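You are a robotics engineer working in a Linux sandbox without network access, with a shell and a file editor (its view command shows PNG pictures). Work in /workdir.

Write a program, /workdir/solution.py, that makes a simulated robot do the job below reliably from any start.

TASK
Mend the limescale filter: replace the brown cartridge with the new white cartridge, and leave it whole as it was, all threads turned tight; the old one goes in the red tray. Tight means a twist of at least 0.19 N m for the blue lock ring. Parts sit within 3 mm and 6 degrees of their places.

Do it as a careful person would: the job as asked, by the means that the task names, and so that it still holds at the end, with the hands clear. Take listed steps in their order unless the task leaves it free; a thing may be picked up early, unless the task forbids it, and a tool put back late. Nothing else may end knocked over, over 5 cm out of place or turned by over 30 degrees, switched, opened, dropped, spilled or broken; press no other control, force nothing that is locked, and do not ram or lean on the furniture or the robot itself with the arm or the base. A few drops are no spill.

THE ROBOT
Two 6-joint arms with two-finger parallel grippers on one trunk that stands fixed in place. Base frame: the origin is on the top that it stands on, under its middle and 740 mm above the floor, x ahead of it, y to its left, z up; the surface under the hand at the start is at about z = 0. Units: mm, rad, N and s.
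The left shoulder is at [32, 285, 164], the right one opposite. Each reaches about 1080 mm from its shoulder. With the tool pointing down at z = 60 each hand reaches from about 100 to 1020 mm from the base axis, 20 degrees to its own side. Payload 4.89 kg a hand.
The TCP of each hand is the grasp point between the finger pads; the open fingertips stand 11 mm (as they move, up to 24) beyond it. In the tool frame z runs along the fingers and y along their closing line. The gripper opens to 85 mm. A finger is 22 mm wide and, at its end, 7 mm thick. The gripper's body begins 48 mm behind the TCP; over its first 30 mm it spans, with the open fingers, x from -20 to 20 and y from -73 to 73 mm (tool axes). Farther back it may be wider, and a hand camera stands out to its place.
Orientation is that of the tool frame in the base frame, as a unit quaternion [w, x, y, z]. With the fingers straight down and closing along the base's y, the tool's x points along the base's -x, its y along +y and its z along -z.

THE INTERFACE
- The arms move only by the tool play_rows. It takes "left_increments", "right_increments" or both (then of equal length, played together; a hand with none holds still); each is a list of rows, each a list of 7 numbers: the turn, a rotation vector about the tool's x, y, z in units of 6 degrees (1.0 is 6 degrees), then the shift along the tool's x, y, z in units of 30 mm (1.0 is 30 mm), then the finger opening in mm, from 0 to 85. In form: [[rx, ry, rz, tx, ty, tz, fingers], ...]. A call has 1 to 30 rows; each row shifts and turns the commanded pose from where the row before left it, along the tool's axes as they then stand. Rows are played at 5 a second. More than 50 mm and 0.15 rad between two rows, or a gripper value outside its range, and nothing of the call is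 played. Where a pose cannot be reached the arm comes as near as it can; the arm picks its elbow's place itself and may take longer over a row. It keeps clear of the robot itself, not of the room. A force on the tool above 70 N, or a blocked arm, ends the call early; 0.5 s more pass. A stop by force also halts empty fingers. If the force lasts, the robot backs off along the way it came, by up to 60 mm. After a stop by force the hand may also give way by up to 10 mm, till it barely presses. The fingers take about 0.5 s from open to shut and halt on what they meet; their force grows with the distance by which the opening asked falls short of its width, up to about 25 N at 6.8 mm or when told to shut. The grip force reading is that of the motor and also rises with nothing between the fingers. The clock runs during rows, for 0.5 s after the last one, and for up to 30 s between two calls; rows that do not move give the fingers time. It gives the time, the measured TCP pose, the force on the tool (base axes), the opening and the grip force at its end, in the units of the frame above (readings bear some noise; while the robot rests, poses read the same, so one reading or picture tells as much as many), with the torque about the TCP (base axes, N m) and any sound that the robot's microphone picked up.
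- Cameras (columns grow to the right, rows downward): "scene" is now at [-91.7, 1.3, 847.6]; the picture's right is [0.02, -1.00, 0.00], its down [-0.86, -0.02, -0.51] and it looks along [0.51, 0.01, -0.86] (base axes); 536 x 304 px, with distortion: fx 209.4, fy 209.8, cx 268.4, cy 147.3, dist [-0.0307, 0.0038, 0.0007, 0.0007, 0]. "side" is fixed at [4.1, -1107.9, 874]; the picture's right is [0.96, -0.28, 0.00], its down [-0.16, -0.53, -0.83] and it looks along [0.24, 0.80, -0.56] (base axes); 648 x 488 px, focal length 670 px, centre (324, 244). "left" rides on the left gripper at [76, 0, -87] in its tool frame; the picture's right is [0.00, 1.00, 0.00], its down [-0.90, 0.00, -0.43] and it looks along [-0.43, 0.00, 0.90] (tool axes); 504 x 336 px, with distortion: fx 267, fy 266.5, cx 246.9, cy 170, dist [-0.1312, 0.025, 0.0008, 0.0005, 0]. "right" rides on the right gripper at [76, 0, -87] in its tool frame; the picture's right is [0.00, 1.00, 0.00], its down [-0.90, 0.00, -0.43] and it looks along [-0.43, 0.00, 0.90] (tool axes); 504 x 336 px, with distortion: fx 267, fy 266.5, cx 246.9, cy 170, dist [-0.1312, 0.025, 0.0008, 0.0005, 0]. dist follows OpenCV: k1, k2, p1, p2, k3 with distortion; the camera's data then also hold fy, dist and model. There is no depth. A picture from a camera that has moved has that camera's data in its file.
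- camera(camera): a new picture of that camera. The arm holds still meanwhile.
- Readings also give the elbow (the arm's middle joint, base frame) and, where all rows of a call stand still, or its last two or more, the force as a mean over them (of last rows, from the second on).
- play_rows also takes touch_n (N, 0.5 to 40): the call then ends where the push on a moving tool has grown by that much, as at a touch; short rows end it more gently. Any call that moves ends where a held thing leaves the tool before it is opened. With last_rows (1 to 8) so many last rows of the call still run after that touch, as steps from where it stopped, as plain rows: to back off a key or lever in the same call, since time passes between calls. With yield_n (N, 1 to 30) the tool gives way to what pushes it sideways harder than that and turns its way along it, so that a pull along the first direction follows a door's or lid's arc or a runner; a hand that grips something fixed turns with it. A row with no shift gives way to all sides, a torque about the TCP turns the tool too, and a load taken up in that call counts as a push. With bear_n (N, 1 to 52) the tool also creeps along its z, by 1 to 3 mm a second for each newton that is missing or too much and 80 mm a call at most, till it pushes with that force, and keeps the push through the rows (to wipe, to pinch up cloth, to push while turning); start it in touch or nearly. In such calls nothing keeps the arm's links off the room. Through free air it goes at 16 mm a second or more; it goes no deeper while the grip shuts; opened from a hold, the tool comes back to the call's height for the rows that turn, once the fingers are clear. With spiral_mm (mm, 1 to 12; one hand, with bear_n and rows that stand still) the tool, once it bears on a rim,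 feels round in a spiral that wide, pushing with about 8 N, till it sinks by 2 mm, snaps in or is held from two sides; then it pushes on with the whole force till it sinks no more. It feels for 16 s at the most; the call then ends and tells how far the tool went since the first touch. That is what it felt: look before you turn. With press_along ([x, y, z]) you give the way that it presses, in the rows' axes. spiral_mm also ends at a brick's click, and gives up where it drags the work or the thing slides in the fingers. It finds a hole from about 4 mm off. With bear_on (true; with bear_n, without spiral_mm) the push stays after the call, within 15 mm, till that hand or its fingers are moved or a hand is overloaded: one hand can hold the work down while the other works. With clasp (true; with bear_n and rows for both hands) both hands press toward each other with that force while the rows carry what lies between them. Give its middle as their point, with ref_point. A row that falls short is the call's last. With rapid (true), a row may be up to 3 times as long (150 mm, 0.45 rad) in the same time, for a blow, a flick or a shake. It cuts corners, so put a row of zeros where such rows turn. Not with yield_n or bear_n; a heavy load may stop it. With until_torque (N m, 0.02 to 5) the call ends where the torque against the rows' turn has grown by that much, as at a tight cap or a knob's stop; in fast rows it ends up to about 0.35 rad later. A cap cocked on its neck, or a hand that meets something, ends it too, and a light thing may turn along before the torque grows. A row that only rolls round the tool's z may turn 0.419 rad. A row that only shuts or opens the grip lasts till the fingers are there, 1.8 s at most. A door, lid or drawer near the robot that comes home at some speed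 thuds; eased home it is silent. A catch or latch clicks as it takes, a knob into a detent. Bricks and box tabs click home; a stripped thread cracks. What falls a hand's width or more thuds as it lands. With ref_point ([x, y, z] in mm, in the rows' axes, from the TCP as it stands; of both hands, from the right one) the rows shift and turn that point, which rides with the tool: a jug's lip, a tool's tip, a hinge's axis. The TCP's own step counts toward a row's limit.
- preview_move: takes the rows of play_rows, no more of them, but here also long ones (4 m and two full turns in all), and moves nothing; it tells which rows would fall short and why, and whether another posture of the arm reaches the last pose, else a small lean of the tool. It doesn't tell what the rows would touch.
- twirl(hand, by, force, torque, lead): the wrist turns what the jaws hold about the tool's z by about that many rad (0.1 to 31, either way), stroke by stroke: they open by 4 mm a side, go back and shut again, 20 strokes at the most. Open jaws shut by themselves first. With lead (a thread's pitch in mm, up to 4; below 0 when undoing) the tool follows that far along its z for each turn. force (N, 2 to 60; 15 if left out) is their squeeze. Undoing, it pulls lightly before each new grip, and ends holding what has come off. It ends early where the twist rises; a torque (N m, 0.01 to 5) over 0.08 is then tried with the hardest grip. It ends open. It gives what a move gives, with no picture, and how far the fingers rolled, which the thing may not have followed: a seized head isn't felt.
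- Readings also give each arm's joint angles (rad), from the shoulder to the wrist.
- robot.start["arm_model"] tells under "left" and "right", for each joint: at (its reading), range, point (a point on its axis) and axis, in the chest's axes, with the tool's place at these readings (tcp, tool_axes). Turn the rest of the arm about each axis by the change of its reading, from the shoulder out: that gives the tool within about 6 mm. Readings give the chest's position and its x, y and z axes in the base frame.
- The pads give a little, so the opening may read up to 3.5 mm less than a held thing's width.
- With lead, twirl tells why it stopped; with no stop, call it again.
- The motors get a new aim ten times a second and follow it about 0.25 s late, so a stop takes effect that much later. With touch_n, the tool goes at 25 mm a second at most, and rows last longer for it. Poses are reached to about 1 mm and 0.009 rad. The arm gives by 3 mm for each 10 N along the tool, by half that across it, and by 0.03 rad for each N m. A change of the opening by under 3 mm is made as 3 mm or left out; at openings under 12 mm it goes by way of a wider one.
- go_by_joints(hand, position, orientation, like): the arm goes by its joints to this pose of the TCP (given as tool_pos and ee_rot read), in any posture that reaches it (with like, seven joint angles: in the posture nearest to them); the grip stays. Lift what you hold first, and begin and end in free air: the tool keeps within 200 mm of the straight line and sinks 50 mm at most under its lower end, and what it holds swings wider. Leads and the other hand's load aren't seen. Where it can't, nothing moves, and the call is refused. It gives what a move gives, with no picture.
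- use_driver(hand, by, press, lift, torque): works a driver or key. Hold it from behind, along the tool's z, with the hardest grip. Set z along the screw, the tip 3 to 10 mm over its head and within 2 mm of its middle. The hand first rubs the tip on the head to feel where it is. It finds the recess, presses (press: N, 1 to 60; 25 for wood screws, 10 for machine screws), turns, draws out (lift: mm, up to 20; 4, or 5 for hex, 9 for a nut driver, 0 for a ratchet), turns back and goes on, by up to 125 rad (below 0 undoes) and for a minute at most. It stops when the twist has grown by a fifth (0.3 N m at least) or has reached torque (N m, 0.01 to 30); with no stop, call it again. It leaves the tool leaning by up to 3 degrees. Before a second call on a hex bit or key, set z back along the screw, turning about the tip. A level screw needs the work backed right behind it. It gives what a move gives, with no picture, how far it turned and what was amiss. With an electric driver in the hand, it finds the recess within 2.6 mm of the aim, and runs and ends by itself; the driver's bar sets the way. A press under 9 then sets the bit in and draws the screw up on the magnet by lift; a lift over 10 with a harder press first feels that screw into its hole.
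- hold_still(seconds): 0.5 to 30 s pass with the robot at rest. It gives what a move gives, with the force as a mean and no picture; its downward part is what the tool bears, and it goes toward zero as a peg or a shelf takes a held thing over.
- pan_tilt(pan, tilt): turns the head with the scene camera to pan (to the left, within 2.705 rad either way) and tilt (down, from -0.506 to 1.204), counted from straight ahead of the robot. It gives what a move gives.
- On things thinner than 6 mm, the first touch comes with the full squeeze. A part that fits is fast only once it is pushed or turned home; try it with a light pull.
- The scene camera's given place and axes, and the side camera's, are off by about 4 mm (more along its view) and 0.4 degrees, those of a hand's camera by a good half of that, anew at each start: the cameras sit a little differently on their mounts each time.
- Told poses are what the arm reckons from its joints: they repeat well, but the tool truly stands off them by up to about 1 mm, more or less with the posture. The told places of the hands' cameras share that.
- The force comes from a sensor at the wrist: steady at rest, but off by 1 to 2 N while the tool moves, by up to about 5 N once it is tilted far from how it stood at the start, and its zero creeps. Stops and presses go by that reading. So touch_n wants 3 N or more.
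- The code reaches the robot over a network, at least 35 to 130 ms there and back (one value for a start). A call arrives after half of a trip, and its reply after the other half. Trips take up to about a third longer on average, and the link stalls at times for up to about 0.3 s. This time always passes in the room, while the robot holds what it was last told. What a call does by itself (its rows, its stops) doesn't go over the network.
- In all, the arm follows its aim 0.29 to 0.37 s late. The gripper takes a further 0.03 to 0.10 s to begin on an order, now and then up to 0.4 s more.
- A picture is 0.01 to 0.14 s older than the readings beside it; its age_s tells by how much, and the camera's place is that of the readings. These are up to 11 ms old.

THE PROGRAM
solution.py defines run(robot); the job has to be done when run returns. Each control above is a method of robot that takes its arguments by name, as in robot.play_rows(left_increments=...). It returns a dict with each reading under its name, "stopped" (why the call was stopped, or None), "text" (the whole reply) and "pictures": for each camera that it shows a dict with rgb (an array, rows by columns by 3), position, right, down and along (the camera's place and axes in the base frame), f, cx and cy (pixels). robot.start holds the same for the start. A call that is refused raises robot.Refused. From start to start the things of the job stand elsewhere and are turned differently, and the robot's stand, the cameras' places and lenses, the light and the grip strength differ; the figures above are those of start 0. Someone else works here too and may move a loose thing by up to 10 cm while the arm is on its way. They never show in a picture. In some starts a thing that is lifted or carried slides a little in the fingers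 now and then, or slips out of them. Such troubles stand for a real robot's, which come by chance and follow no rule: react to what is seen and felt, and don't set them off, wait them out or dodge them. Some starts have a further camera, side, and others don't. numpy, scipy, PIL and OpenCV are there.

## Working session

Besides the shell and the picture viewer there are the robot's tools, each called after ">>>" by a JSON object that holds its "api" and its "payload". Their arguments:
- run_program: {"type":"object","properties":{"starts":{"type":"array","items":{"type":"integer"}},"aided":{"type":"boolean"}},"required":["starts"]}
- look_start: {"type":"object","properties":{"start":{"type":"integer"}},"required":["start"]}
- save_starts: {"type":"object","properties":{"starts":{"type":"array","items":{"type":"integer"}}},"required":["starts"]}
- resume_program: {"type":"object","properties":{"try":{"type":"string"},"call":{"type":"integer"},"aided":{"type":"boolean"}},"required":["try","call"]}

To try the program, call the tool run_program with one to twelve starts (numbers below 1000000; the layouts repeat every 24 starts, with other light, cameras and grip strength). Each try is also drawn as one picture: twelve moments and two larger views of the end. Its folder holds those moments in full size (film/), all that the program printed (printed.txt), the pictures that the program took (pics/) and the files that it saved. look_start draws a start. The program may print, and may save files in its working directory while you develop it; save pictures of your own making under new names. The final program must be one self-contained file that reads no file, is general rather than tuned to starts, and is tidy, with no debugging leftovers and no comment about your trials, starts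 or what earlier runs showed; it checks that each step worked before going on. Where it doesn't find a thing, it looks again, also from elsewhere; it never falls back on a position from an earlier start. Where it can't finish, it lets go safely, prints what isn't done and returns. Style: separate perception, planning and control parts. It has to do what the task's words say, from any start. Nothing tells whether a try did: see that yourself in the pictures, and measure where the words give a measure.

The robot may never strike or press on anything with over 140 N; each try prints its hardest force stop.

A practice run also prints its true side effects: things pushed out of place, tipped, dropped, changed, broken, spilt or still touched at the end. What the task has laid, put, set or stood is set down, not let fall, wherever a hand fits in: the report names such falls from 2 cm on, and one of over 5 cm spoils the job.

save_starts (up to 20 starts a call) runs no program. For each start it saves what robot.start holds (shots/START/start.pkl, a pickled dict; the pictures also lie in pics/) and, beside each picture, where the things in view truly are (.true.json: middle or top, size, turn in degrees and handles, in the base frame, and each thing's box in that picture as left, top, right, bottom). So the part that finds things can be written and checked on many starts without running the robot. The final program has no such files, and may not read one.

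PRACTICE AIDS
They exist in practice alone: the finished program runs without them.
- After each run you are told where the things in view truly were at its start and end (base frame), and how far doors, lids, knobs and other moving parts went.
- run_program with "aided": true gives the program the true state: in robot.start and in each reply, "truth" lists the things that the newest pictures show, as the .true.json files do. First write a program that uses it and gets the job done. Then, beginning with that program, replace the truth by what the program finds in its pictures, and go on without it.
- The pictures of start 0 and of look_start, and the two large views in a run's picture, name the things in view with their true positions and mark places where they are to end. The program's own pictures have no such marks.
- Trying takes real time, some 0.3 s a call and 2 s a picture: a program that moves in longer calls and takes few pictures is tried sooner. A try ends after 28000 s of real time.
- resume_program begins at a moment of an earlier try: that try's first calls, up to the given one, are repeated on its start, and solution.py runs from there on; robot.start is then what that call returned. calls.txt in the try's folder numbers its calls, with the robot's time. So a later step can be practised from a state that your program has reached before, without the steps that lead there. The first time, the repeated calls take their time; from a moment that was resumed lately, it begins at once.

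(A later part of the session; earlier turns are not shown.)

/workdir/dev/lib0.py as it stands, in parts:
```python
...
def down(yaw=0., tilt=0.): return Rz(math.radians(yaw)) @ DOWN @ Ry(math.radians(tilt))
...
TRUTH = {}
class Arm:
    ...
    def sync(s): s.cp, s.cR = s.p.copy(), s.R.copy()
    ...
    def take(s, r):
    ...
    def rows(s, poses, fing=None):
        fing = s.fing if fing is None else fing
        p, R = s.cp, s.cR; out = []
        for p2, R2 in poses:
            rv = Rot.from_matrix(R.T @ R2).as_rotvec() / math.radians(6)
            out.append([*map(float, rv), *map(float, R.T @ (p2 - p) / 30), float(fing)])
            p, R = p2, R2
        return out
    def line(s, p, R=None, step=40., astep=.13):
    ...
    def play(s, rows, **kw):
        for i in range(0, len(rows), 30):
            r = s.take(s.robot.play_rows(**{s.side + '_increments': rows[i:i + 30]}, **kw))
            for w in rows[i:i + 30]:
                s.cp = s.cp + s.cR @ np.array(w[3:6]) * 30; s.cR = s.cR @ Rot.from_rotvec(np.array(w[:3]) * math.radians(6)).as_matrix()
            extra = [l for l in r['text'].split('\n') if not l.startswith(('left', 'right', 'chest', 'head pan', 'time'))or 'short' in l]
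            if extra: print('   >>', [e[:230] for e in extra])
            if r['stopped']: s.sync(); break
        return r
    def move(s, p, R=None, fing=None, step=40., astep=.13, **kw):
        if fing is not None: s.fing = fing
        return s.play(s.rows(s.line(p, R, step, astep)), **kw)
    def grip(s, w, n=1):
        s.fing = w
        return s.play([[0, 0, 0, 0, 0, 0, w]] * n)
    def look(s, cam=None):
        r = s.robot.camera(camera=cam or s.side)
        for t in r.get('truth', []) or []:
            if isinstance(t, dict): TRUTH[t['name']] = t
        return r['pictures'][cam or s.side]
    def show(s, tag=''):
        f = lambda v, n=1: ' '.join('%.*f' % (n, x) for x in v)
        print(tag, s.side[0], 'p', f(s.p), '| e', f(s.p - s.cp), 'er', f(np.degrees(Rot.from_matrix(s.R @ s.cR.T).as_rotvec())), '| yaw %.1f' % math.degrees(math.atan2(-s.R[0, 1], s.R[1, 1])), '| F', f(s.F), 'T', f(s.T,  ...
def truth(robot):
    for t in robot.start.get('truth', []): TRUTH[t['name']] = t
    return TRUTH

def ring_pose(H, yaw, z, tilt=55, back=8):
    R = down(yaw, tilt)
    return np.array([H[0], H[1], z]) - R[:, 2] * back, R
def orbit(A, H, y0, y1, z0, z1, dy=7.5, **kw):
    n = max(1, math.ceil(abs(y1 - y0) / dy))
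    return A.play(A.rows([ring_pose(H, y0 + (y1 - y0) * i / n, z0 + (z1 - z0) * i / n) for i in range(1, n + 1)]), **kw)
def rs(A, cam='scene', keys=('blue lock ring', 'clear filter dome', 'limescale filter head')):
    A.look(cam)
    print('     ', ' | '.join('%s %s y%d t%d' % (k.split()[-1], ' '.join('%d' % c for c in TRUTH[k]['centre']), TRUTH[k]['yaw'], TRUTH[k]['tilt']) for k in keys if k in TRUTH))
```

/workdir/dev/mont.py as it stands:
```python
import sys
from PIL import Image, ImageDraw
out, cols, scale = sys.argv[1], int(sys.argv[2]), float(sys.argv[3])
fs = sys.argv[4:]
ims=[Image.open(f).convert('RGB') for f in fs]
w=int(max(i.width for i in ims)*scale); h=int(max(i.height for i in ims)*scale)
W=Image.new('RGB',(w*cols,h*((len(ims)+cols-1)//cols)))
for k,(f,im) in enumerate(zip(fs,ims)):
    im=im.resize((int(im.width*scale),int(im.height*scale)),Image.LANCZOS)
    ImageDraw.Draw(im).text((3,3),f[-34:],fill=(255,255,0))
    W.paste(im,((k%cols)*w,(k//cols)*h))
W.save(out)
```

>>> {"api": "run_program", "payload": {"starts": [0]}}

```text
start 0: the program ran to its end; ended at 108 s after 63 calls; force stops 0; side effects: none; picture: runs/007_start0/film.png
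truly, at the start (base frame, mm): limescale filter head middle [227.0, -33.0, 29.0], turned -127.0 degrees; white cartridge middle [229.0, 181.0, 46.0], turned -122.0 degrees; clear filter dome middle [227.0, -33.0, 85.0], turned -127.0 degrees; blue lock ring middle [227.0, -33.0, 52.0], turned -127.0 degrees; brown cartridge middle [227.0, -33.0, 80.0], turned -127.0 degrees; scale scrap top [277.0, -233.0, 4.0], turned -75.0 degrees; limescale filter leaflet middle [550.0, -278.0, 133.0], turned -75.0 degrees; red tray middle [277.0, -233.0, 15.0], turned -75.0 degrees; blue pyjama top middle [549.0, 418.0, 23.0], its own corners (two of the hem, then the upper outer ends) [[460.0, 398.0, 2.0], [530.0, 339.0, 15.0], [604.0, 330.0, 11.0], [514.0, 519.0, 1.0]], the middle of its top edge [656.0, 384.0, 14.0], 24% lying open; cartridge stand middle [276.0, 214.0, 10.0], turned -93.0 degrees
truly, at the end (base frame, mm): limescale filter head middle [227.0, -33.0, 29.0], turned -127.0 degrees; white cartridge middle [229.0, 181.0, 46.0], turned -122.0 degrees; clear filter dome middle [227.0, -33.0, 85.0], turned -127.0 degrees; blue lock ring middle [227.0, -33.0, 52.0], turned -127.0 degrees; brown cartridge middle [227.0, -33.0, 80.0], turned -127.0 degrees; scale scrap top [277.0, -233.0, 4.0], turned -75.0 degrees; cartridge stand middle [276.0, 214.0, 10.0], turned -93.0 degrees; red tray middle [277.0, -233.0, 15.0], turned -75.0 degrees; yellow soap middle [25.0, 145.0, 11.0], turned -81.0 degrees; blue pyjama top middle [549.0, 418.0, 23.0], its own corners (two of the hem, then the upper outer ends) [[460.0, 398.0, 2.0], [530.0, 339.0, 15.0], [604.0, 330.0, 11.0], [514.0, 519.0, 1.0]], the middle of its top edge [656.0, 384.0, 14.0], 24% lying open; limescale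 filter leaflet middle [550.0, -278.0, 133.0], turned -75.0 degrees
er 0.1 -0.1 -113.8 | yaw -113.8 | F -1.1 -1.0 6.9 T -0.09 -0.01 0.00 | o 0.0 20.4 t 88.2
z24 r p 334.7 52.9 23.8 | e 4.7 -7.1 -0.2 er 0.1 -0.0 -113.8 | yaw -113.8 | F 0.0 0.1 1.8 T -0.03 -0.03 0.01 | o 0.0 20.7 t 89.2
z26 r p 334.5 52.8 25.6 | e 4.5 -7.2 -0.4 er 0.1 -0.0 -113.8 | yaw -113.8 | F -0.3 -0.2 0.9 T -0.02 -0.05 0.00 | o 0.0 20.5 t 90.2
z40 r p 334.4 52.7 39.9 | e 4.4 -7.3 -0.1 er 0.1 -0.0 -113.8 | yaw -113.8 | F 0.3 -0.3 -0.1 T 0.05 0.02 -0.03 | o 0.0 20.6 t 91.1
tiny r p 334.4 52.7 39.9 | e 4.1 -7.3 -0.1 er 0.1 -0.0 -113.8 | yaw -113.8 | F 0.2 -0.5 -0.4 T 0.06 0.02 -0.03 | o 0.0 20.3 t 92.1
tiny r p 334.4 52.7 39.9 | e 3.8 -7.3 -0.1 er 0.1 -0.0 -113.8 | yaw -113.8 | F 0.0 -0.4 -0.3 T 0.05 -0.01 -0.03 | o 0.0 20.4 t 93.1
tiny r p 334.4 52.7 39.9 | e 3.5 -7.3 -0.1 er 0.1 -0.0 -113.8 | yaw -113.8 | F 0.2 -0.5 -0.5 T 0.07 0.01 -0.02 | o 0.0 20.5 t 94.0
tiny r p 334.5 51.7 39.9 | e 3.3 -8.3 -0.1 er 0.1 -0.0 -113.8 | yaw -113.8 | F 0.3 -0.6 0.0 T 0.06 0.04 -0.02 | o 0.0 20.4 t 95.0
tiny r p 334.5 51.7 39.9 | e 3.0 -8.3 -0.1 er 0.1 -0.0 -113.8 | yaw -113.8 | F 0.4 -0.5 -0.1 T 0.04 0.04 -0.02 | o 0.0 20.3 t 96.0
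tiny r p 333.6 51.4 40.0 | e 1.8 -8.6 0.0 er 0.1 -0.0 -113.8 | yaw -113.8 | F 0.7 -0.5 0.0 T 0.04 0.10 -0.02 | o 0.0 20.2 t 97.0
tiny r p 333.5 50.6 40.0 | e 1.4 -9.4 0.0 er 0.1 -0.0 -113.8 | yaw -113.8 | F 0.9 0.0 0.1 T -0.04 0.14 -0.01 | o 0.0 20.5 t 97.9
tiny r p 333.5 50.6 40.0 | e 1.1 -9.4 0.0 er 0.1 -0.0 -113.8 | yaw -113.8 | F 0.7 -0.1 0.1 T -0.01 0.10 0.00 | o 0.0 20.3 t 98.9
low r p 334.6 52.6 39.9 | e 4.6 -7.4 -0.1 er 0.1 -0.0 -113.8 | yaw -113.8 | F 0.4 -0.6 0.0 T 0.06 0.05 -0.02 | o 0.0 20.1 t 99.9
   >> ["stopped in row 8 (right hand): the force on the tool changed by as much as was asked; the commanded pose now lies on the row's line, as far along as the tool got"]
touch r p 334.6 52.4 23.9 | e 0.0 0.0 0.0 er 0.0 0.0 0.0 | yaw -113.8 | F 0.3 0.0 1.0 T -0.03 0.03 0.04 | o 0.0 20.3 t 102.1
low r p 329.7 60.6 39.6 | e -0.3 0.6 -0.4 er 0.1 -0.1 0.0 | yaw -113.8 | F 0.5 -0.1 0.1 T -0.02 0.08 -0.01 | o 0.0 20.0 t 103.1
   >> ["stopped in row 8 (right hand): the force on the tool changed by as much as was asked; the commanded pose now lies on the row's line, as far along as the tool got"]
touch r p 330.0 60.7 23.6 | e 0.0 0.0 0.0 er 0.0 0.0 0.0 | yaw -113.8 | F 0.3 0.0 1.5 T -0.03 0.03 0.02 | o 0.0 20.2 t 105.3
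low r p 329.7 59.4 39.6 | e -0.3 -0.6 -0.4 er 0.1 0.1 0.0 | yaw -113.8 | F 0.2 -0.5 -0.1 T 0.07 0.03 -0.01 | o 0.0 19.9 t 106.3
```

```bash
cd /workdir/runs/; cd $(ls -d * | tail -1); pwd; cut -c1-200 printed.txt | head -32
```

```text
/workdir/runs/007_start0
line r p 330.1 59.8 300.3 | e 0.1 -0.2 0.3 er 0.1 -0.0 -0.1 | yaw -0.1 | F 0.6 -0.5 0.0 T 0.06 0.08 -0.02 | o 85.2 0.1 t 6.9
line r p 330.3 60.2 300.6 | e 0.3 0.2 0.6 er 0.1 -0.0 -0.1 | yaw -0.1 | F 1.3 -0.3 -0.7 T 0.03 0.17 -0.03 | o 85.2 0.0 t 9.6
line r p 329.9 60.0 300.1 | e -0.1 0.0 0.1 er 0.1 -0.0 -0.1 | yaw -0.1 | F 0.2 -0.2 -0.4 T 0.01 0.04 -0.01 | o 85.2 0.0 t 12.4
line r p 330.7 60.3 299.9 | e 0.7 0.3 -0.1 er 0.1 -0.0 -0.1 | yaw -0.1 | F -0.3 0.0 -0.2 T -0.03 -0.02 0.00 | o 85.2 0.1 t 15.1
 r p 337.1 60.3 205.4 | e 0.5 0.3 0.8 er 0.1 0.0 0.1 | yaw 0.1 | F 0.3 -1.2 0.6 T 0.05 -0.07 -0.08 | o 85.2 0.0 t 17.5
   >> ['right hand out of reach, approached as far as the arm can: row 2 (row 2: the arm would meet the other arm; short by 1.0 mm and 0.122 rad)']
o1 r p 337.2 60.7 204.1 | e 10.5 -5.0 -0.5 er 0.1 -0.1 -113.8 | yaw 6.2 | F -0.4 -0.7 0.0 T 0.04 -0.06 -0.02 | o 85.2 0.0 t 18.7
o0 r p 327.5 53.3 205.1 | e -9.1 -6.7 0.5 er -0.2 0.1 -113.8 | yaw -113.8 | F 0.7 -0.5 2.5 T -0.24 0.18 0.14 | o 85.2 0.1 t 22.7
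o1 r p 337.6 59.4 204.3 | e 10.9 -6.3 -0.3 er -0.2 0.1 -114.1 | yaw 5.9 | F -0.4 -1.1 0.4 T 0.07 -0.08 -0.06 | o 85.2 0.0 t 26.7
o0 r p 328.2 52.2 205.1 | e -8.4 -7.8 0.5 er 0.0 0.1 -113.8 | yaw -113.8 | F 0.7 -0.1 1.9 T -0.20 0.14 0.15 | o 85.2 0.1 t 30.7
o1 r p 338.6 58.4 205.0 | e 11.9 -7.3 0.4 er -0.3 0.4 -114.0 | yaw 6.0 | F 0.2 -1.0 1.0 T 0.06 -0.10 -0.09 | o 85.2 0.1 t 34.6
o0 r p 329.0 50.4 204.5 | e -7.6 -9.6 -0.1 er 0.1 0.1 -114.0 | yaw -114.0 | F 0.6 0.0 1.9 T -0.18 0.15 0.13 | o 85.2 0.1 t 38.6
og r p 330.1 49.3 205.1 | e -6.5 -10.7 0.5 er -0.2 0.0 -113.9 | yaw -113.9 | F 1.3 0.2 2.7 T -0.31 0.24 0.18 | o 72.5 0.0 t 48.9
og r p 330.8 48.6 204.6 | e -5.8 -11.4 0.0 er -0.2 -0.4 -113.7 | yaw -113.7 | F 0.3 0.4 2.2 T -0.27 0.14 0.08 | o 72.5 0.0 t 59.2
og r p 332.3 46.6 204.7 | e -4.3 -13.4 0.1 er -0.3 -0.1 -113.9 | yaw -113.9 | F 0.5 0.1 2.1 T -0.21 0.16 0.11 | o 72.5 0.1 t 69.5
zero r p 332.2 46.7 204.7 | e -4.4 -13.3 0.1 er -0.3 -0.2 -113.8 | yaw -113.8 | F 0.7 0.2 2.2 T -0.22 0.18 0.14 | o 72.5 0.1 t 70.4
zero r p 332.2 46.8 204.7 | e -4.4 -13.2 0.1 er -0.3 -0.2 -113.8 | yaw -113.8 | F 0.7 0.2 1.9 T -0.19 0.16 0.13 | o 72.5 0.0 t 71.4
zero r p 332.2 46.7 204.7 | e -4.4 -13.3 0.1 er -0.3 -0.2 -113.8 | yaw -113.8 | F 0.7 0.1 2.0 T -0.18 0.17 0.14 | o 72.5 0.1 t 72.4
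zero r p 332.2 46.7 204.7 | e -4.4 -13.3 0.1 er -0.3 -0.2 -113.8 | yaw -113.8 | F 1.0 0.4 2.1 T -0.22 0.20 0.16 | o 72.5 0.1 t 73.4
zero r p 332.2 46.8 204.7 | e -4.4 -13.2 0.1 er -0.3 -0.2 -113.8 | yaw -113.8 | F 0.7 0.2 2.1 T -0.22 0.18 0.13 | o 72.5 0.0 t 74.3
zero r p 332.2 46.8 204.7 | e -4.4 -13.2 0.1 er -0.3 -0.2 -113.8 | yaw -113.8 | F 0.6 0.3 2.0 T -0.22 0.17 0.12 | o 72.5 0.1 t 75.3
low r p 334.5 52.7 40.3 | e 4.5 -7.3 0.3 er 0.1 -0.1 -113.8 | yaw -113.8 | F 0.3 -0.5 1.0 T 0.07 0.02 0.03 | o 0.0 20.0 t 79.5
z26 r p 334.7 52.9 25.9 | e 4.7 -7.1 -0.1 er 0.1 -0.0 -113.8 | yaw -113.8 | F 0.4 0.2 1.0 T -0.01 0.03 0.02 | o 0.0 20.2 t 80.4
z24 r p 334.6 52.9 23.8 | e 4.6 -7.1 -0.2 er 0.1 -0.0 -113.8 | yaw -113.8 | F 0.0 -0.2 1.3 T -0.01 -0.02 0.00 | o 0.0 20.1 t 81.4
z23 r p 334.6 52.9 23.7 | e 4.6 -7.1 0.7 er 0.1 -0.0 -113.8 | yaw -113.8 | F -0.5 -0.5 3.8 T -0.02 -0.02 0.00 | o 0.0 20.5 t 82.4
z22 r p 334.7 52.9 23.7 | e 4.7 -7.1 1.7 er 0.1 -0.1 -113.8 | yaw -113.8 | F -0.9 -1.1 6.6 T -0.05 0.04 -0.01 | o 0.0 20.6 t 83.4
z21 r p 334.7 52.9 23.7 | e 4.7 -7.1 2.7 er 0.1 -0.1 -113.8 | yaw -113.8 | F -1.1 -1.2 6.8 T -0.03 -0.01 0.02 | o 0.0 20.7 t 84.3
z20 r p 334.7 52.9 23.7 | e 4.7 -7.1 3.7 er 0.1 -0.1 -113.8 | yaw -113.8 | F -1.7 -1.9 9.3 T -0.06 0.00 0.01 | o 0.0 20.1 t 85.3
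z19 r p 334.7 52.9 23.7 | e 4.7 -7.1 4.7 er 0.1 -0.1 -113.8 | yaw -113.8 | F -2.1 -2.0 11.8 T -0.13 0.03 0.00 | o 0.0 19.9 t 86.3
z20 r p 334.7 53.0 23.7 | e 4.7 -7.0 3.7 er 0.1 -0.1 -113.8 | yaw -113.8 | F -2.1 -2.3 12.0 T -0.11 0.03 0.00 | o 0.0 20.1 t 87.2
z22 r p 334.7 52.9 23.7 | e 4.7 -7.1 1.7 er 0.1 -0.1 -113.8 | yaw -113.8 | F -1.1 -1.0 6.9 T -0.09 -0.01 0.00 | o 0.0 20.4 t 88.2
z24 r p 334.7 52.9 23.8 | e 4.7 -7.1 -0.2 er 0.1 -0.0 -113.8 | yaw -113.8 | F 0.0 0.1 1.8 T -0.03 -0.03 0.01 | o 0.0 20.7 t 89.2
```

```bash
cd /workdir/dev && cat > e6.py <<'EOF'
def run(robot):
    R = Arm(robot, 'right'); L = Arm(robot, 'left')
    L.move([400, 520, 380])
    H = np.array([300., -60, 0])
    R.move([R.p[0], R.p[1], 330], down(0))
    R.move([H[0], H[1], 300], down(0))
    for v in (.002, .004, .007, .014):
        p0 = R.p.copy(); R.play([[0, 0, 0, v, 0, 0, 85]] * 30); print('shift', v * 900, R.p - p0)
    for v in (.004, .014):
        p0 = R.p.copy(); R.play([[0, 0, 0, v, .05, 0, 85]] * 30); print('shift+y', v * 900, R.p - p0); R.play([[0, 0, 0, 0, -1.5, 0, 85]])
    for v in (.004, .014):
        p0 = R.R.copy(); R.play([[v, 0, 0, 0, 0, 0, 85]] * 30); print('rot', v * 180, np.degrees(Rot.from_matrix(p0.T @ R.R).as_rotvec()))
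    R.sync()
    p, Q = ring_pose(H, 0, 250); R.move(p, Q); R.show()
    ax = Q.T @ [0, 0, 1.25]
    for k in range(4):
        for sg in (1, -1):
            R.take(robot.play_rows(right_increments=[[*map(float, ax * sg), 0, 0, 0, 85]] * 12, ref_point=[0, 0, 8]))
        R.show('ref')
    for k in range(4):
        orbit(R, H, 0, 90, 250, 250); orbit(R, H, 90, 0, 250, 250); R.show('plain')
    R.sync()
    R.move([H[0], H[1], 300], down(0)); R.show()
    R.play([[0, 0, 1.4, 1.5, 0, 0, 85]] * 2); R.show('turn+shift')
    R.play([[0, 0, -1.4, -1.5, 0, 0, 85]] * 2); R.show('turn+shift')
EOF
cat lib0.py e6.py > ../solution.py
```

```text
(no output)
```

>>> {"api": "run_program", "payload": {"starts": [0], "aided": true}}

```text
start 0: the program ran to its end; ended at 121 s after 33 calls; force stops 0; side effects: none; picture: runs/008_start0/film.png
truly, at the start (base frame, mm): limescale filter head middle [227.0, -33.0, 29.0], turned -127.0 degrees; white cartridge middle [229.0, 181.0, 46.0], turned -122.0 degrees; clear filter dome middle [227.0, -33.0, 85.0], turned -127.0 degrees; blue lock ring middle [227.0, -33.0, 52.0], turned -127.0 degrees; brown cartridge middle [227.0, -33.0, 80.0], turned -127.0 degrees; scale scrap top [277.0, -233.0, 4.0], turned -75.0 degrees; limescale filter leaflet middle [550.0, -278.0, 133.0], turned -75.0 degrees; red tray middle [277.0, -233.0, 15.0], turned -75.0 degrees; blue pyjama top middle [549.0, 418.0, 23.0], its own corners (two of the hem, then the upper outer ends) [[460.0, 398.0, 2.0], [530.0, 339.0, 15.0], [604.0, 330.0, 11.0], [514.0, 519.0, 1.0]], the middle of its top edge [656.0, 384.0, 14.0], 24% lying open; cartridge stand middle [276.0, 214.0, 10.0], turned -93.0 degrees
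truly, at the end (base frame, mm): limescale filter head middle [227.0, -33.0, 29.0], turned -127.0 degrees; white cartridge middle [229.0, 181.0, 46.0], turned -122.0 degrees; clear filter dome middle [227.0, -33.0, 85.0], turned -127.0 degrees; blue lock ring middle [227.0, -33.0, 52.0], turned -127.0 degrees; brown cartridge middle [227.0, -33.0, 80.0], turned -127.0 degrees; scale scrap top [277.0, -233.0, 4.0], turned -75.0 degrees; red tray middle [277.0, -233.0, 15.0], turned -75.0 degrees; limescale filter leaflet middle [550.0, -278.0, 133.0], turned -75.0 degrees; blue pyjama top middle [549.0, 418.0, 23.0], its own corners (two of the hem, then the upper outer ends) [[460.0, 398.0, 2.0], [530.0, 339.0, 15.0], [604.0, 330.0, 11.0], [514.0, 519.0, 1.0]], the middle of its top edge [656.0, 384.0, 14.0], 24% lying open; cartridge stand middle [276.0, 214.0, 10.0], turned -93.0 degrees
shift 1.8 [-2.9 -0.2 -0.2]
shift 3.6 [-2.9 -0.2 -0.3]
shift 6.3 [-5.9  0.   0. ]
shift 12.6 [-11.7  -0.2   0.5]
shift+y 3.6 [-3.1 45.5 -0.7]
shift+y 12.6 [-12.6  44.2  -0.3]
rot 0.72 [ 0.69 -0.12  0.  ]
rot 2.52 [ 2.52 -0.    0.  ]
 r p 306.9 -59.8 254.1 | e 0.3 0.2 -0.5 er -0.1 0.0 -0.1 | yaw -0.1 | F -0.6 -1.0 0.8 T 0.01 -0.16 -0.08 | o 85.2 0.1 t 65.0
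ref r p 306.6 -60.2 253.9 | e 0.0 -0.2 -0.7 er -0.0 0.1 0.2 | yaw 0.2 | F -0.2 -0.7 -0.1 T 0.01 -0.04 -0.04 | o 85.2 0.1 t 71.4
ref r p 306.6 -60.2 253.7 | e 0.0 -0.2 -0.9 er -0.2 0.1 -0.0 | yaw -0.0 | F 0.5 -1.5 -0.1 T 0.08 0.03 -0.12 | o 85.2 0.0 t 77.7
ref r p 306.3 -60.7 253.7 | e -0.3 -0.7 -0.9 er -0.2 0.1 0.1 | yaw 0.1 | F 0.2 -1.1 0.7 T 0.04 -0.10 -0.09 | o 85.2 0.1 t 84.1
ref r p 306.5 -60.1 254.0 | e -0.1 -0.1 -0.6 er -0.2 0.2 0.2 | yaw 0.2 | F 0.3 -0.4 0.3 T -0.02 -0.03 -0.01 | o 85.2 0.1 t 90.4
plain r p 307.0 -59.5 253.9 | e 0.4 0.5 -0.7 er -0.2 0.0 0.1 | yaw 0.1 | F -0.1 -0.7 0.3 T 0.01 -0.06 -0.04 | o 85.2 0.1 t 96.8
plain r p 308.2 -58.0 254.5 | e 1.6 2.0 -0.1 er -0.0 0.0 0.2 | yaw 0.2 | F 0.5 -0.8 0.5 T 0.00 -0.01 -0.09 | o 85.2 0.0 t 103.1
plain r p 309.2 -57.0 254.3 | e 2.6 3.0 -0.3 er -0.1 0.0 0.3 | yaw 0.3 | F -0.6 -1.1 0.5 T 0.04 -0.13 -0.09 | o 85.2 0.1 t 109.4
plain r p 310.2 -56.9 254.3 | e 3.6 3.1 -0.3 er 0.2 0.1 0.0 | yaw 0.0 | F 0.5 -0.7 0.0 T 0.03 0.04 -0.04 | o 85.2 0.1 t 115.8
 r p 300.0 -59.7 300.2 | e 0.0 0.3 0.2 er -0.0 -0.2 0.1 | yaw 0.1 | F 0.1 0.3 -0.3 T -0.05 0.03 0.00 | o 85.2 0.2 t 118.1
turn+shift r p 210.0 -53.4 299.3 | e -0.5 0.0 -0.7 er -0.2 -0.4 0.1 | yaw -16.7 | F 0.6 -0.1 0.4 T 0.00 0.08 0.03 | o 85.2 0.1 t 119.4
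turn+shift r p 298.3 -72.8 299.5 | e 0.2 0.2 -0.5 er -0.0 0.1 -0.2 | yaw -0.2 | F -0.1 0.0 0.4 T -0.03 -0.05 0.00 | o 85.2 0.2 t 120.5
```

```bash
cd /workdir/runs/; cd $(ls -d * | tail -1); pwd; cut -c1-100 printed.txt | head -10
```

```text
/workdir/runs/008_start0
shift 1.8 [-2.9 -0.2 -0.2]
shift 3.6 [-2.9 -0.2 -0.3]
shift 6.3 [-5.9  0.   0. ]
shift 12.6 [-11.7  -0.2   0.5]
shift+y 3.6 [-3.1 45.5 -0.7]
shift+y 12.6 [-12.6  44.2  -0.3]
rot 0.72 [ 0.69 -0.12  0.  ]
rot 2.52 [ 2.52 -0.    0.  ]
 r p 306.9 -59.8 254.1 | e 0.3 0.2 -0.5 er -0.1 0.0 -0.1 | yaw -0.1 | F -0.6 -1.0 0.8 T 0.01 -0.16 -
ref r p 306.6 -60.2 253.9 | e 0.0 -0.2 -0.7 er -0.0 0.1 0.2 | yaw 0.2 | F -0.2 -0.7 -0.1 T 0.01 -0.0
```

```bash
cd /workdir/dev && python3 - <<'EOF'
s=open('lib0.py').read()
s=s.replace("""            rv = Rot.from_matrix(R.T @ R2).as_rotvec() / math.radians(6)
            out.append([*map(float, rv), *map(float, R.T @ (p2 - p) / 30), float(fing)])
            p, R = p2, R2
""","""            rv = Rot.from_matrix(R.T @ R2).as_rotvec().round(4); t = (R.T @ (p2 - p)).round(1)
            out.append([*map(float, rv / math.radians(6)), *map(float, t / 30), float(fing)])
            p, R = p + R @ t, R @ Rot.from_rotvec(rv).as_matrix()
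""")
s=s.replace("if r['stopped']: s.sync(); break","if r['stopped'] or 'out of reach' in r['text']: s.sync(); break")
s+='''
def tr(k): return np.array(TRUTH[k]['centre'], float)
ALL = ('blue lock ring', 'clear filter dome', 'limescale filter head', 'brown cartridge', 'white cartridge')
'''
open('lib0.py','w').write(s)
EOF
cat > e7.py <<'EOF'
def run(robot):
    T = truth(robot)
    R, L = Arm(robot, 'right'), Arm(robot, 'left')
    R.fing = 45
    L.move([400, 520, 380])
    R.move(R.cp - [0, 0, 6]); R.show(); R.grip(85); rs(R)
    R.move(R.cp - R.cR[:, 2] * 60); R.move(R.cp + [0, 0, 40]); rs(R)
    H = tr('limescale filter head')
    R.move([H[0], H[1], 180], down(0)); R.look()
    R.move([H[0], H[1], 105], fing=60); R.show(); R.grip(25); R.show('grip dome')
    for dz in (1, 2, 3, 4, 6, 8, 12, 16):
        R.move([H[0], H[1], 105 + dz]); R.show('up%d' % dz)
    rs(R, 'right')
    R.move([H[0], H[1], 200], step=10); R.show(); rs(R, 'right'); R.look('side')
    P = np.array([H[0] + 130, H[1] - 20])
    R.move([*P, 200]); R.move([*P, 75]); R.move([*P, 55], step=3, touch_n=3); R.show('set'); R.grip(60); R.move([*P, 180]); rs(R, 'right', ALL)
    R.move([H[0], H[1], 180]); rs(R, 'right', ALL); H = tr('brown cartridge')
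    R.move([H[0], H[1], 100], fing=50); R.grip(15); R.show('grip brown'); R.look()
    for dz in (1, 2, 3, 4, 6, 8, 12, 16, 20):
        R.move([H[0], H[1], 100 + dz]); R.show('up%d' % dz)
    rs(R, 'right', ALL)
    R.move([H[0], H[1], 160]); R.look(); R.look('side')
EOF
cat lib0.py e7.py > ../solution.py
```

```text
(no output)
```

>>> {"api": "resume_program", "payload": {"try": "006_start0", "call": 85, "aided": true}}

```text
start 0: the program ran to its end; ended at 189 s after 47 calls; force stops 0; side effects: scale old is still touched; picture: runs/009_start0/film.png
truly, at the start (base frame, mm): limescale filter head middle [227.0, -33.0, 29.0], turned -127.0 degrees; white cartridge middle [229.0, 181.0, 46.0], turned -122.0 degrees; clear filter dome middle [227.0, -33.0, 85.0], turned -127.0 degrees; blue lock ring middle [227.0, -33.0, 52.0], turned -127.0 degrees; brown cartridge middle [227.0, -33.0, 80.0], turned -127.0 degrees; scale scrap top [277.0, -233.0, 4.0], turned -75.0 degrees; limescale filter leaflet middle [550.0, -278.0, 133.0], turned -75.0 degrees; red tray middle [277.0, -233.0, 15.0], turned -75.0 degrees; blue pyjama top middle [549.0, 418.0, 23.0], its own corners (two of the hem, then the upper outer ends) [[460.0, 398.0, 2.0], [530.0, 339.0, 15.0], [604.0, 330.0, 11.0], [514.0, 519.0, 1.0]], the middle of its top edge [656.0, 384.0, 14.0], 24% lying open; cartridge stand middle [276.0, 214.0, 10.0], turned -93.0 degrees
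truly, at the end (base frame, mm): limescale filter head middle [229.0, -28.0, 29.0], turned -128.0 degrees; white cartridge middle [229.0, 181.0, 46.0], turned -122.0 degrees; clear filter dome middle [359.0, -48.0, 43.0], turned -127.0 degrees; blue lock ring middle [359.0, -49.0, 10.0], turned -20.0 degrees; brown cartridge middle [229.0, -29.0, 140.0], turned -128.0 degrees; scale scrap top [277.0, -233.0, 4.0], turned -75.0 degrees; red tray middle [277.0, -233.0, 15.0], turned -75.0 degrees; cartridge stand middle [276.0, 214.0, 10.0], turned -93.0 degrees; yellow soap middle [25.0, 145.0, 11.0], turned -81.0 degrees; blue pyjama top middle [549.0, 418.0, 23.0], its own corners (two of the hem, then the upper outer ends) [[460.0, 398.0, 2.0], [530.0, 339.0, 15.0], [604.0, 330.0, 11.0], [514.0, 519.0, 1.0]], the middle of its top edge [656.0, 384.0, 14.0], 24% lying open; limescale filter leaflet middle [550.0, -278.0, 133.0], turned -75.0 degrees
0 -0.2 -0.7 T 0.00 0.00 -0.01 | o 37.5 24.9 t 163.5
up16 r p 228.6 -28.2 120.7 | e -0.4 -0.2 -0.3 er 0.1 0.1 0.1 | yaw 0.1 | F 0.4 -0.1 -0.8 T -0.01 0.06 -0.01 | o 37.5 24.8 t 164.4
      ring 229 -28 67 y-20 t0 | dome 229 -28 101 y-127 t0 | head 229 -28 29 y-128 t0
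 r p 228.6 -28.8 200.3 | e -0.4 -0.8 0.3 er 0.1 0.1 0.1 | yaw 0.1 | F 0.4 -0.2 -0.8 T -0.01 0.04 0.00 | o 37.5 24.9 t 166.9
      ring 229 -29 147 y-20 t0 | dome 229 -29 180 y-127 t0 | head 229 -28 29 y-128 t0
   >> ["stopped in row 7 (right hand): the force on the tool changed by as much as was asked; the commanded pose now lies on the row's line, as far along as the tool got"]
set r p 359.0 -48.4 62.8 | e 0.0 0.0 0.0 er 0.0 0.0 0.0 | yaw 0.1 | F 1.1 0.1 1.5 T -0.04 0.11 0.02 | o 37.5 24.9 t 172.2
      ring 359 -49 10 y-20 t0 | dome 359 -48 43 y-127 t0 | head 229 -28 29 y-128 t0 | cartridge 229 -29 80 y-128 t0 | cartridge 229 181 46 y-122 t0
      ring 359 -49 10 y-20 t0 | dome 359 -48 43 y-127 t0 | head 229 -28 29 y-128 t0 | cartridge 229 -29 80 y-128 t0 | cartridge 229 181 46 y-122 t0
grip brown r p 228.5 -28.7 100.2 | e -0.5 0.3 0.2 er -0.0 -0.0 0.1 | yaw 0.2 | F 0.0 0.0 0.5 T 0.00 -0.01 0.02 | o 27.2 25.5 t 178.8
up1 r p 228.6 -28.7 101.3 | e -0.4 0.3 0.3 er -0.0 -0.0 0.1 | yaw 0.2 | F 0.1 -0.1 -0.1 T -0.02 0.01 0.03 | o 27.2 24.3 t 179.8
up2 r p 228.4 -28.9 102.4 | e -0.6 0.1 0.4 er -0.0 -0.0 0.1 | yaw 0.2 | F -0.2 0.2 0.3 T -0.03 -0.01 0.00 | o 27.2 24.6 t 180.8
up3 r p 228.4 -28.9 103.3 | e -0.6 0.1 0.3 er -0.0 -0.0 0.1 | yaw 0.2 | F 0.0 0.2 -0.5 T -0.05 0.02 0.01 | o 27.2 24.7 t 181.8
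up4 r p 228.6 -28.6 104.0 | e -0.4 0.4 0.0 er -0.0 -0.0 0.1 | yaw 0.2 | F 0.5 -0.2 -0.4 T 0.01 0.07 0.00 | o 27.2 25.1 t 182.8
up6 r p 228.3 -28.7 106.0 | e -0.7 0.3 0.0 er -0.0 -0.0 0.1 | yaw 0.2 | F 0.6 0.1 -0.4 T -0.03 0.08 -0.01 | o 27.2 24.7 t 183.7
up8 r p 228.4 -28.9 107.8 | e -0.6 0.1 -0.2 er -0.0 -0.0 0.1 | yaw 0.2 | F 0.2 -0.3 -0.5 T 0.03 0.01 0.01 | o 27.2 24.7 t 184.7
up12 r p 228.5 -28.7 112.4 | e -0.5 0.3 0.4 er -0.0 -0.0 0.1 | yaw 0.2 | F 0.9 -0.6 -0.5 T 0.08 0.12 -0.02 | o 27.2 24.6 t 185.7
up16 r p 228.3 -28.7 116.0 | e -0.7 0.3 0.0 er -0.0 0.1 0.1 | yaw 0.2 | F 0.3 -0.8 -0.4 T 0.10 0.03 -0.01 | o 27.2 24.2 t 186.6
up20 r p 228.6 -28.7 120.1 | e -0.4 0.3 0.1 er -0.0 -0.0 0.1 | yaw 0.2 | F 0.0 -0.7 -0.1 T 0.10 0.00 0.00 | o 27.2 25.1 t 187.6
      ring 359 -49 10 y-20 t0 | dome 359 -48 43 y-127 t0 | head 229 -28 29 y-128 t0 | cartridge 229 -29 100 y-128 t0 | cartridge 229 181 46 y-122 t0
```

```bash
cd /workdir/runs/; cd $(ls -d * | tail -1); pwd; cut -c1-200 printed.txt | head -18; ls pics/*.png | tail -14
```

```text
/workdir/runs/009_start0
   >> ['left hand out of reach, approached as far as the arm can: row 5 (row 5: the arm would meet the other arm; short by 33.0 mm and 0.0 rad)']
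 r p 226.7 -20.9 75.2 | e 0.0 0.0 2.8 er 0.0 0.0 0.0 | yaw 119.8 | F 0.3 -0.7 -1.7 T -0.14 0.00 0.03 | o 57.2 25.1 t 146.5
      ring 229 -28 57 y-20 t0 | dome 229 -28 85 y-127 t0 | head 229 -28 29 y-128 t0
   >> ['right hand out of reach, approached as far as the arm can: row 1 (row 1: the arm would meet the other arm; short by 30.0 mm and 0.0 rad)']
      ring 229 -28 57 y-20 t0 | dome 229 -28 85 y-127 t0 | head 229 -28 29 y-128 t0
 r p 228.8 -28.0 104.9 | e -0.2 0.0 -0.1 er 0.0 0.1 0.1 | yaw 0.1 | F 0.3 -0.4 0.8 T 0.05 0.05 0.03 | o 60.0 0.0 t 155.5
grip dome r p 228.8 -28.0 105.1 | e -0.2 0.0 0.1 er 0.1 0.1 0.1 | yaw 0.1 | F 0.6 -0.6 0.5 T 0.09 0.05 0.05 | o 37.5 24.4 t 156.7
up1 r p 228.7 -28.1 105.7 | e -0.3 -0.1 -0.3 er 0.1 0.1 0.1 | yaw 0.1 | F 0.4 -0.7 0.6 T 0.10 0.04 0.05 | o 37.5 24.8 t 157.7
up2 r p 228.8 -28.4 106.9 | e -0.2 -0.4 -0.1 er 0.1 0.1 0.1 | yaw 0.1 | F 0.2 -0.6 0.5 T 0.07 0.01 0.04 | o 37.5 24.7 t 158.6
up3 r p 228.8 -28.2 107.8 | e -0.2 -0.2 -0.2 er 0.1 0.1 0.1 | yaw 0.1 | F -0.1 -0.1 0.3 T -0.01 -0.01 0.03 | o 37.5 24.6 t 159.6
up4 r p 229.0 -28.1 108.6 | e -0.0 -0.1 -0.4 er 0.1 0.1 0.1 | yaw 0.1 | F -0.3 -0.1 -0.1 T 0.00 -0.04 0.03 | o 37.5 24.3 t 160.6
up6 r p 228.9 -27.9 110.5 | e -0.1 0.1 -0.5 er 0.1 0.1 0.1 | yaw 0.1 | F 0.2 -0.7 -0.5 T 0.08 0.02 0.00 | o 37.5 24.8 t 161.5
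up8 r p 228.8 -28.2 112.6 | e -0.2 -0.2 -0.4 er 0.1 0.1 0.1 | yaw 0.1 | F 0.2 0.1 -0.8 T -0.03 0.02 -0.02 | o 37.5 24.8 t 162.5
up12 r p 228.7 -28.2 116.7 | e -0.3 -0.2 -0.3 er 0.0 0.1 0.1 | yaw 0.1 | F 0.0 -0.2 -0.7 T 0.00 0.00 -0.01 | o 37.5 24.9 t 163.5
up16 r p 228.6 -28.2 120.7 | e -0.4 -0.2 -0.3 er 0.1 0.1 0.1 | yaw 0.1 | F 0.4 -0.1 -0.8 T -0.01 0.06 -0.01 | o 37.5 24.8 t 164.4
      ring 229 -28 67 y-20 t0 | dome 229 -28 101 y-127 t0 | head 229 -28 29 y-128 t0
 r p 228.6 -28.8 200.3 | e -0.4 -0.8 0.3 er 0.1 0.1 0.1 | yaw 0.1 | F 0.4 -0.2 -0.8 T -0.01 0.04 0.00 | o 37.5 24.9 t 166.9
      ring 229 -29 147 y-20 t0 | dome 229 -29 180 y-127 t0 | head 229 -28 29 y-128 t0
pics/112_scene.png
pics/115_scene.png
pics/117_right.png
pics/129_right.png
pics/131_right.png
pics/133_side.png
pics/139_right.png
pics/142_right.png
pics/145_right.png
pics/156_right.png
pics/158_right.png
pics/159_side.png
```

```bash
cd /workdir/runs/009_start0/pics; python3 /workdir/dev/mont.py /workdir/pics/m.png 3 1.05 117_right.png 131_right.png 139_right.png 142_right.png 145_right.png 158_right.png; python3 -c "
from PIL import Image
W=Image.new('RGB',(1500,600))
for k,f in enumerate(['133','159']):
    W.paste(Image.open(f+'_side.png').crop((230,200,380,320)).resize((750,600),Image.LANCZOS),(k*750,0))
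W.save('/workdir/pics/m2.png')"
```

```text
(no output)
```

View /workdir/pics/m.png

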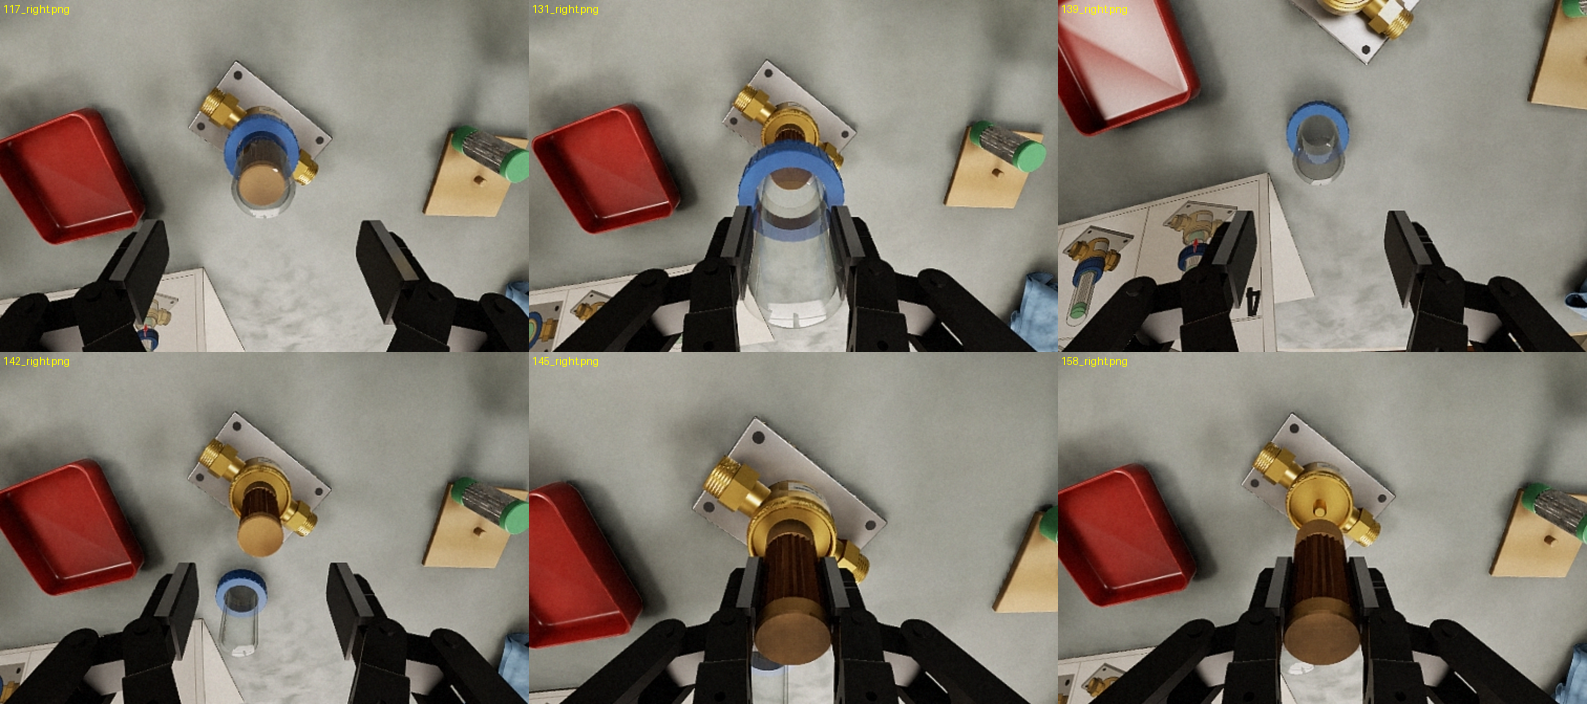

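View /workdir/pics/m2.png

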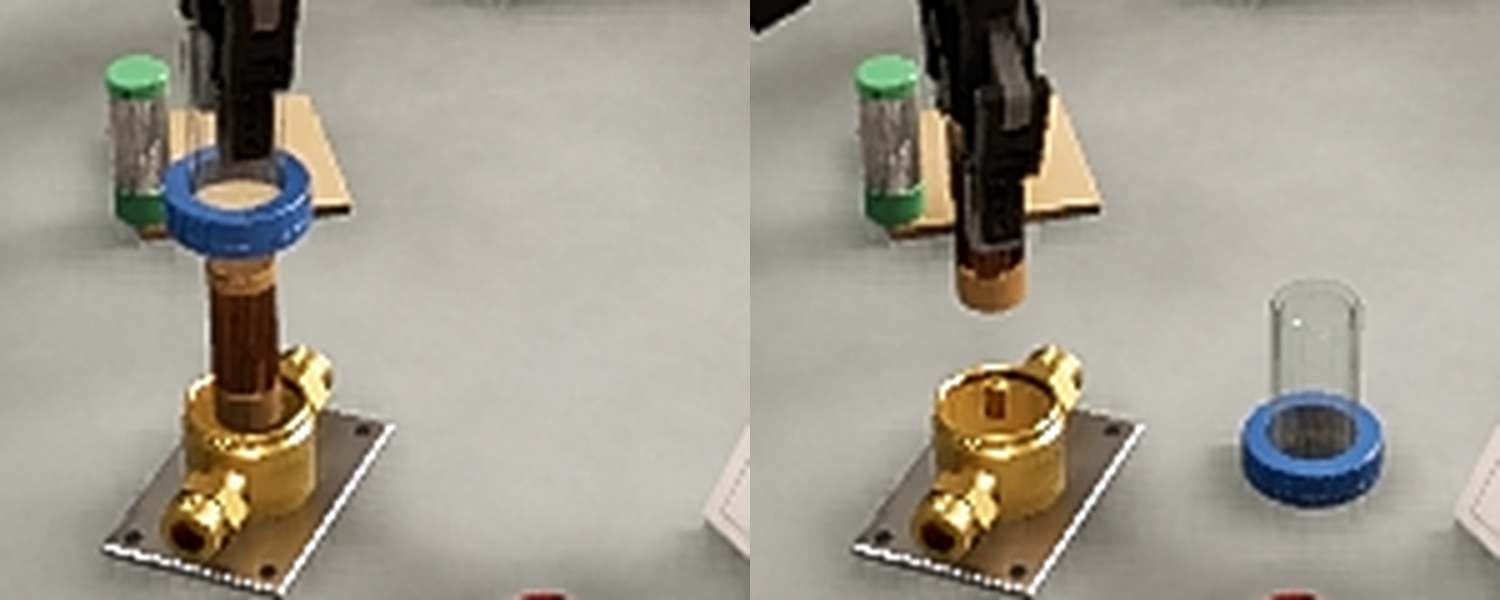

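```bash
cd /workdir/dev && tail -2 ../runs/009_start0/calls.txt && cat > e8.py <<'EOF'
def run(robot):
    T = truth(robot)
    R, L = Arm(robot, 'right'), Arm(robot, 'left')
    R.fing = 15
    L.move([450, 560, 400]); rs(R, 'scene', ALL)
    P = tr('red tray')
    R.move([P[0], P[1], 160]); R.move([P[0], P[1], 75]); R.move([P[0], P[1], 50], step=3, touch_n=3); R.show('tray'); R.grip(50); R.move([P[0], P[1], 170]); rs(R, 'right', ALL)
    W = tr('white cartridge'); H = tr('limescale filter head')
    R.move([H[0], H[1], 170]); R.move([H[0], H[1], 100], fing=85); R.look(); R.move([H[0], H[1], 170], fing=50)
    R.move([W[0], W[1], 170]); R.move([W[0], W[1], 66]); R.grip(15); R.show('white'); R.look(); R.move([W[0], W[1], 170]); rs(R, 'right', ALL)
    R.move([H[0], H[1], 170])
    for dx, dy in ((0, 0), (1, 0), (2, 0), (0, 2), (0, -3), (4, 0), (0, 0)):
        R.move([H[0] + dx, H[1] + dy, 122]); R.move([H[0] + dx, H[1] + dy, 92], step=2, touch_n=6); R.show('ins %d %d' % (dx, dy)); rs(R, 'right', ALL[2:])
        if (dx, dy) != (0, 0): R.move(R.cp + [0, 0, 20])
    R.grip(50); R.move([H[0], H[1], 200]); rs(R, 'right', ALL)
    D = tr('clear filter dome'); H = tr('limescale filter head')
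    R.move([D[0], D[1], 200], fing=60); R.move([D[0], D[1], 63]); R.grip(25); R.show('dome'); R.move([D[0], D[1], 200]); R.move([H[0], H[1], 200]); rs(R, 'right', ALL)
    for dx, dy in ((1, 0), (2, 0), (0, -3), (0, 0)):
        R.move([H[0] + dx, H[1] + dy, 190]); R.move([H[0] + dx, H[1] + dy, 95], step=4, touch_n=6); R.show('dome %d %d' % (dx, dy)); rs(R, 'right', ALL[:3])
        if (dx, dy) != (0, 0): R.move(R.cp + [0, 0, 20])
    R.grip(60); R.move([H[0], H[1], 200]); rs(R, 'right', ALL)
EOF
cat lib0.py e8.py > ../solution.py; sed -i 's/if extra: print/extra = [e for e in extra if not e.startswith("stopped in row")] + (["touch"] if r["stopped"] and "as much as was asked" in r["stopped"] else [r["stopped"]] if r["stopped"] else [])\n            if extra and extra != ["touch"]: print/' lib0.py; cat lib0.py e8.py > ../solution.py
```

```text
131 188.9 s camera
132 189.0 s camera
```

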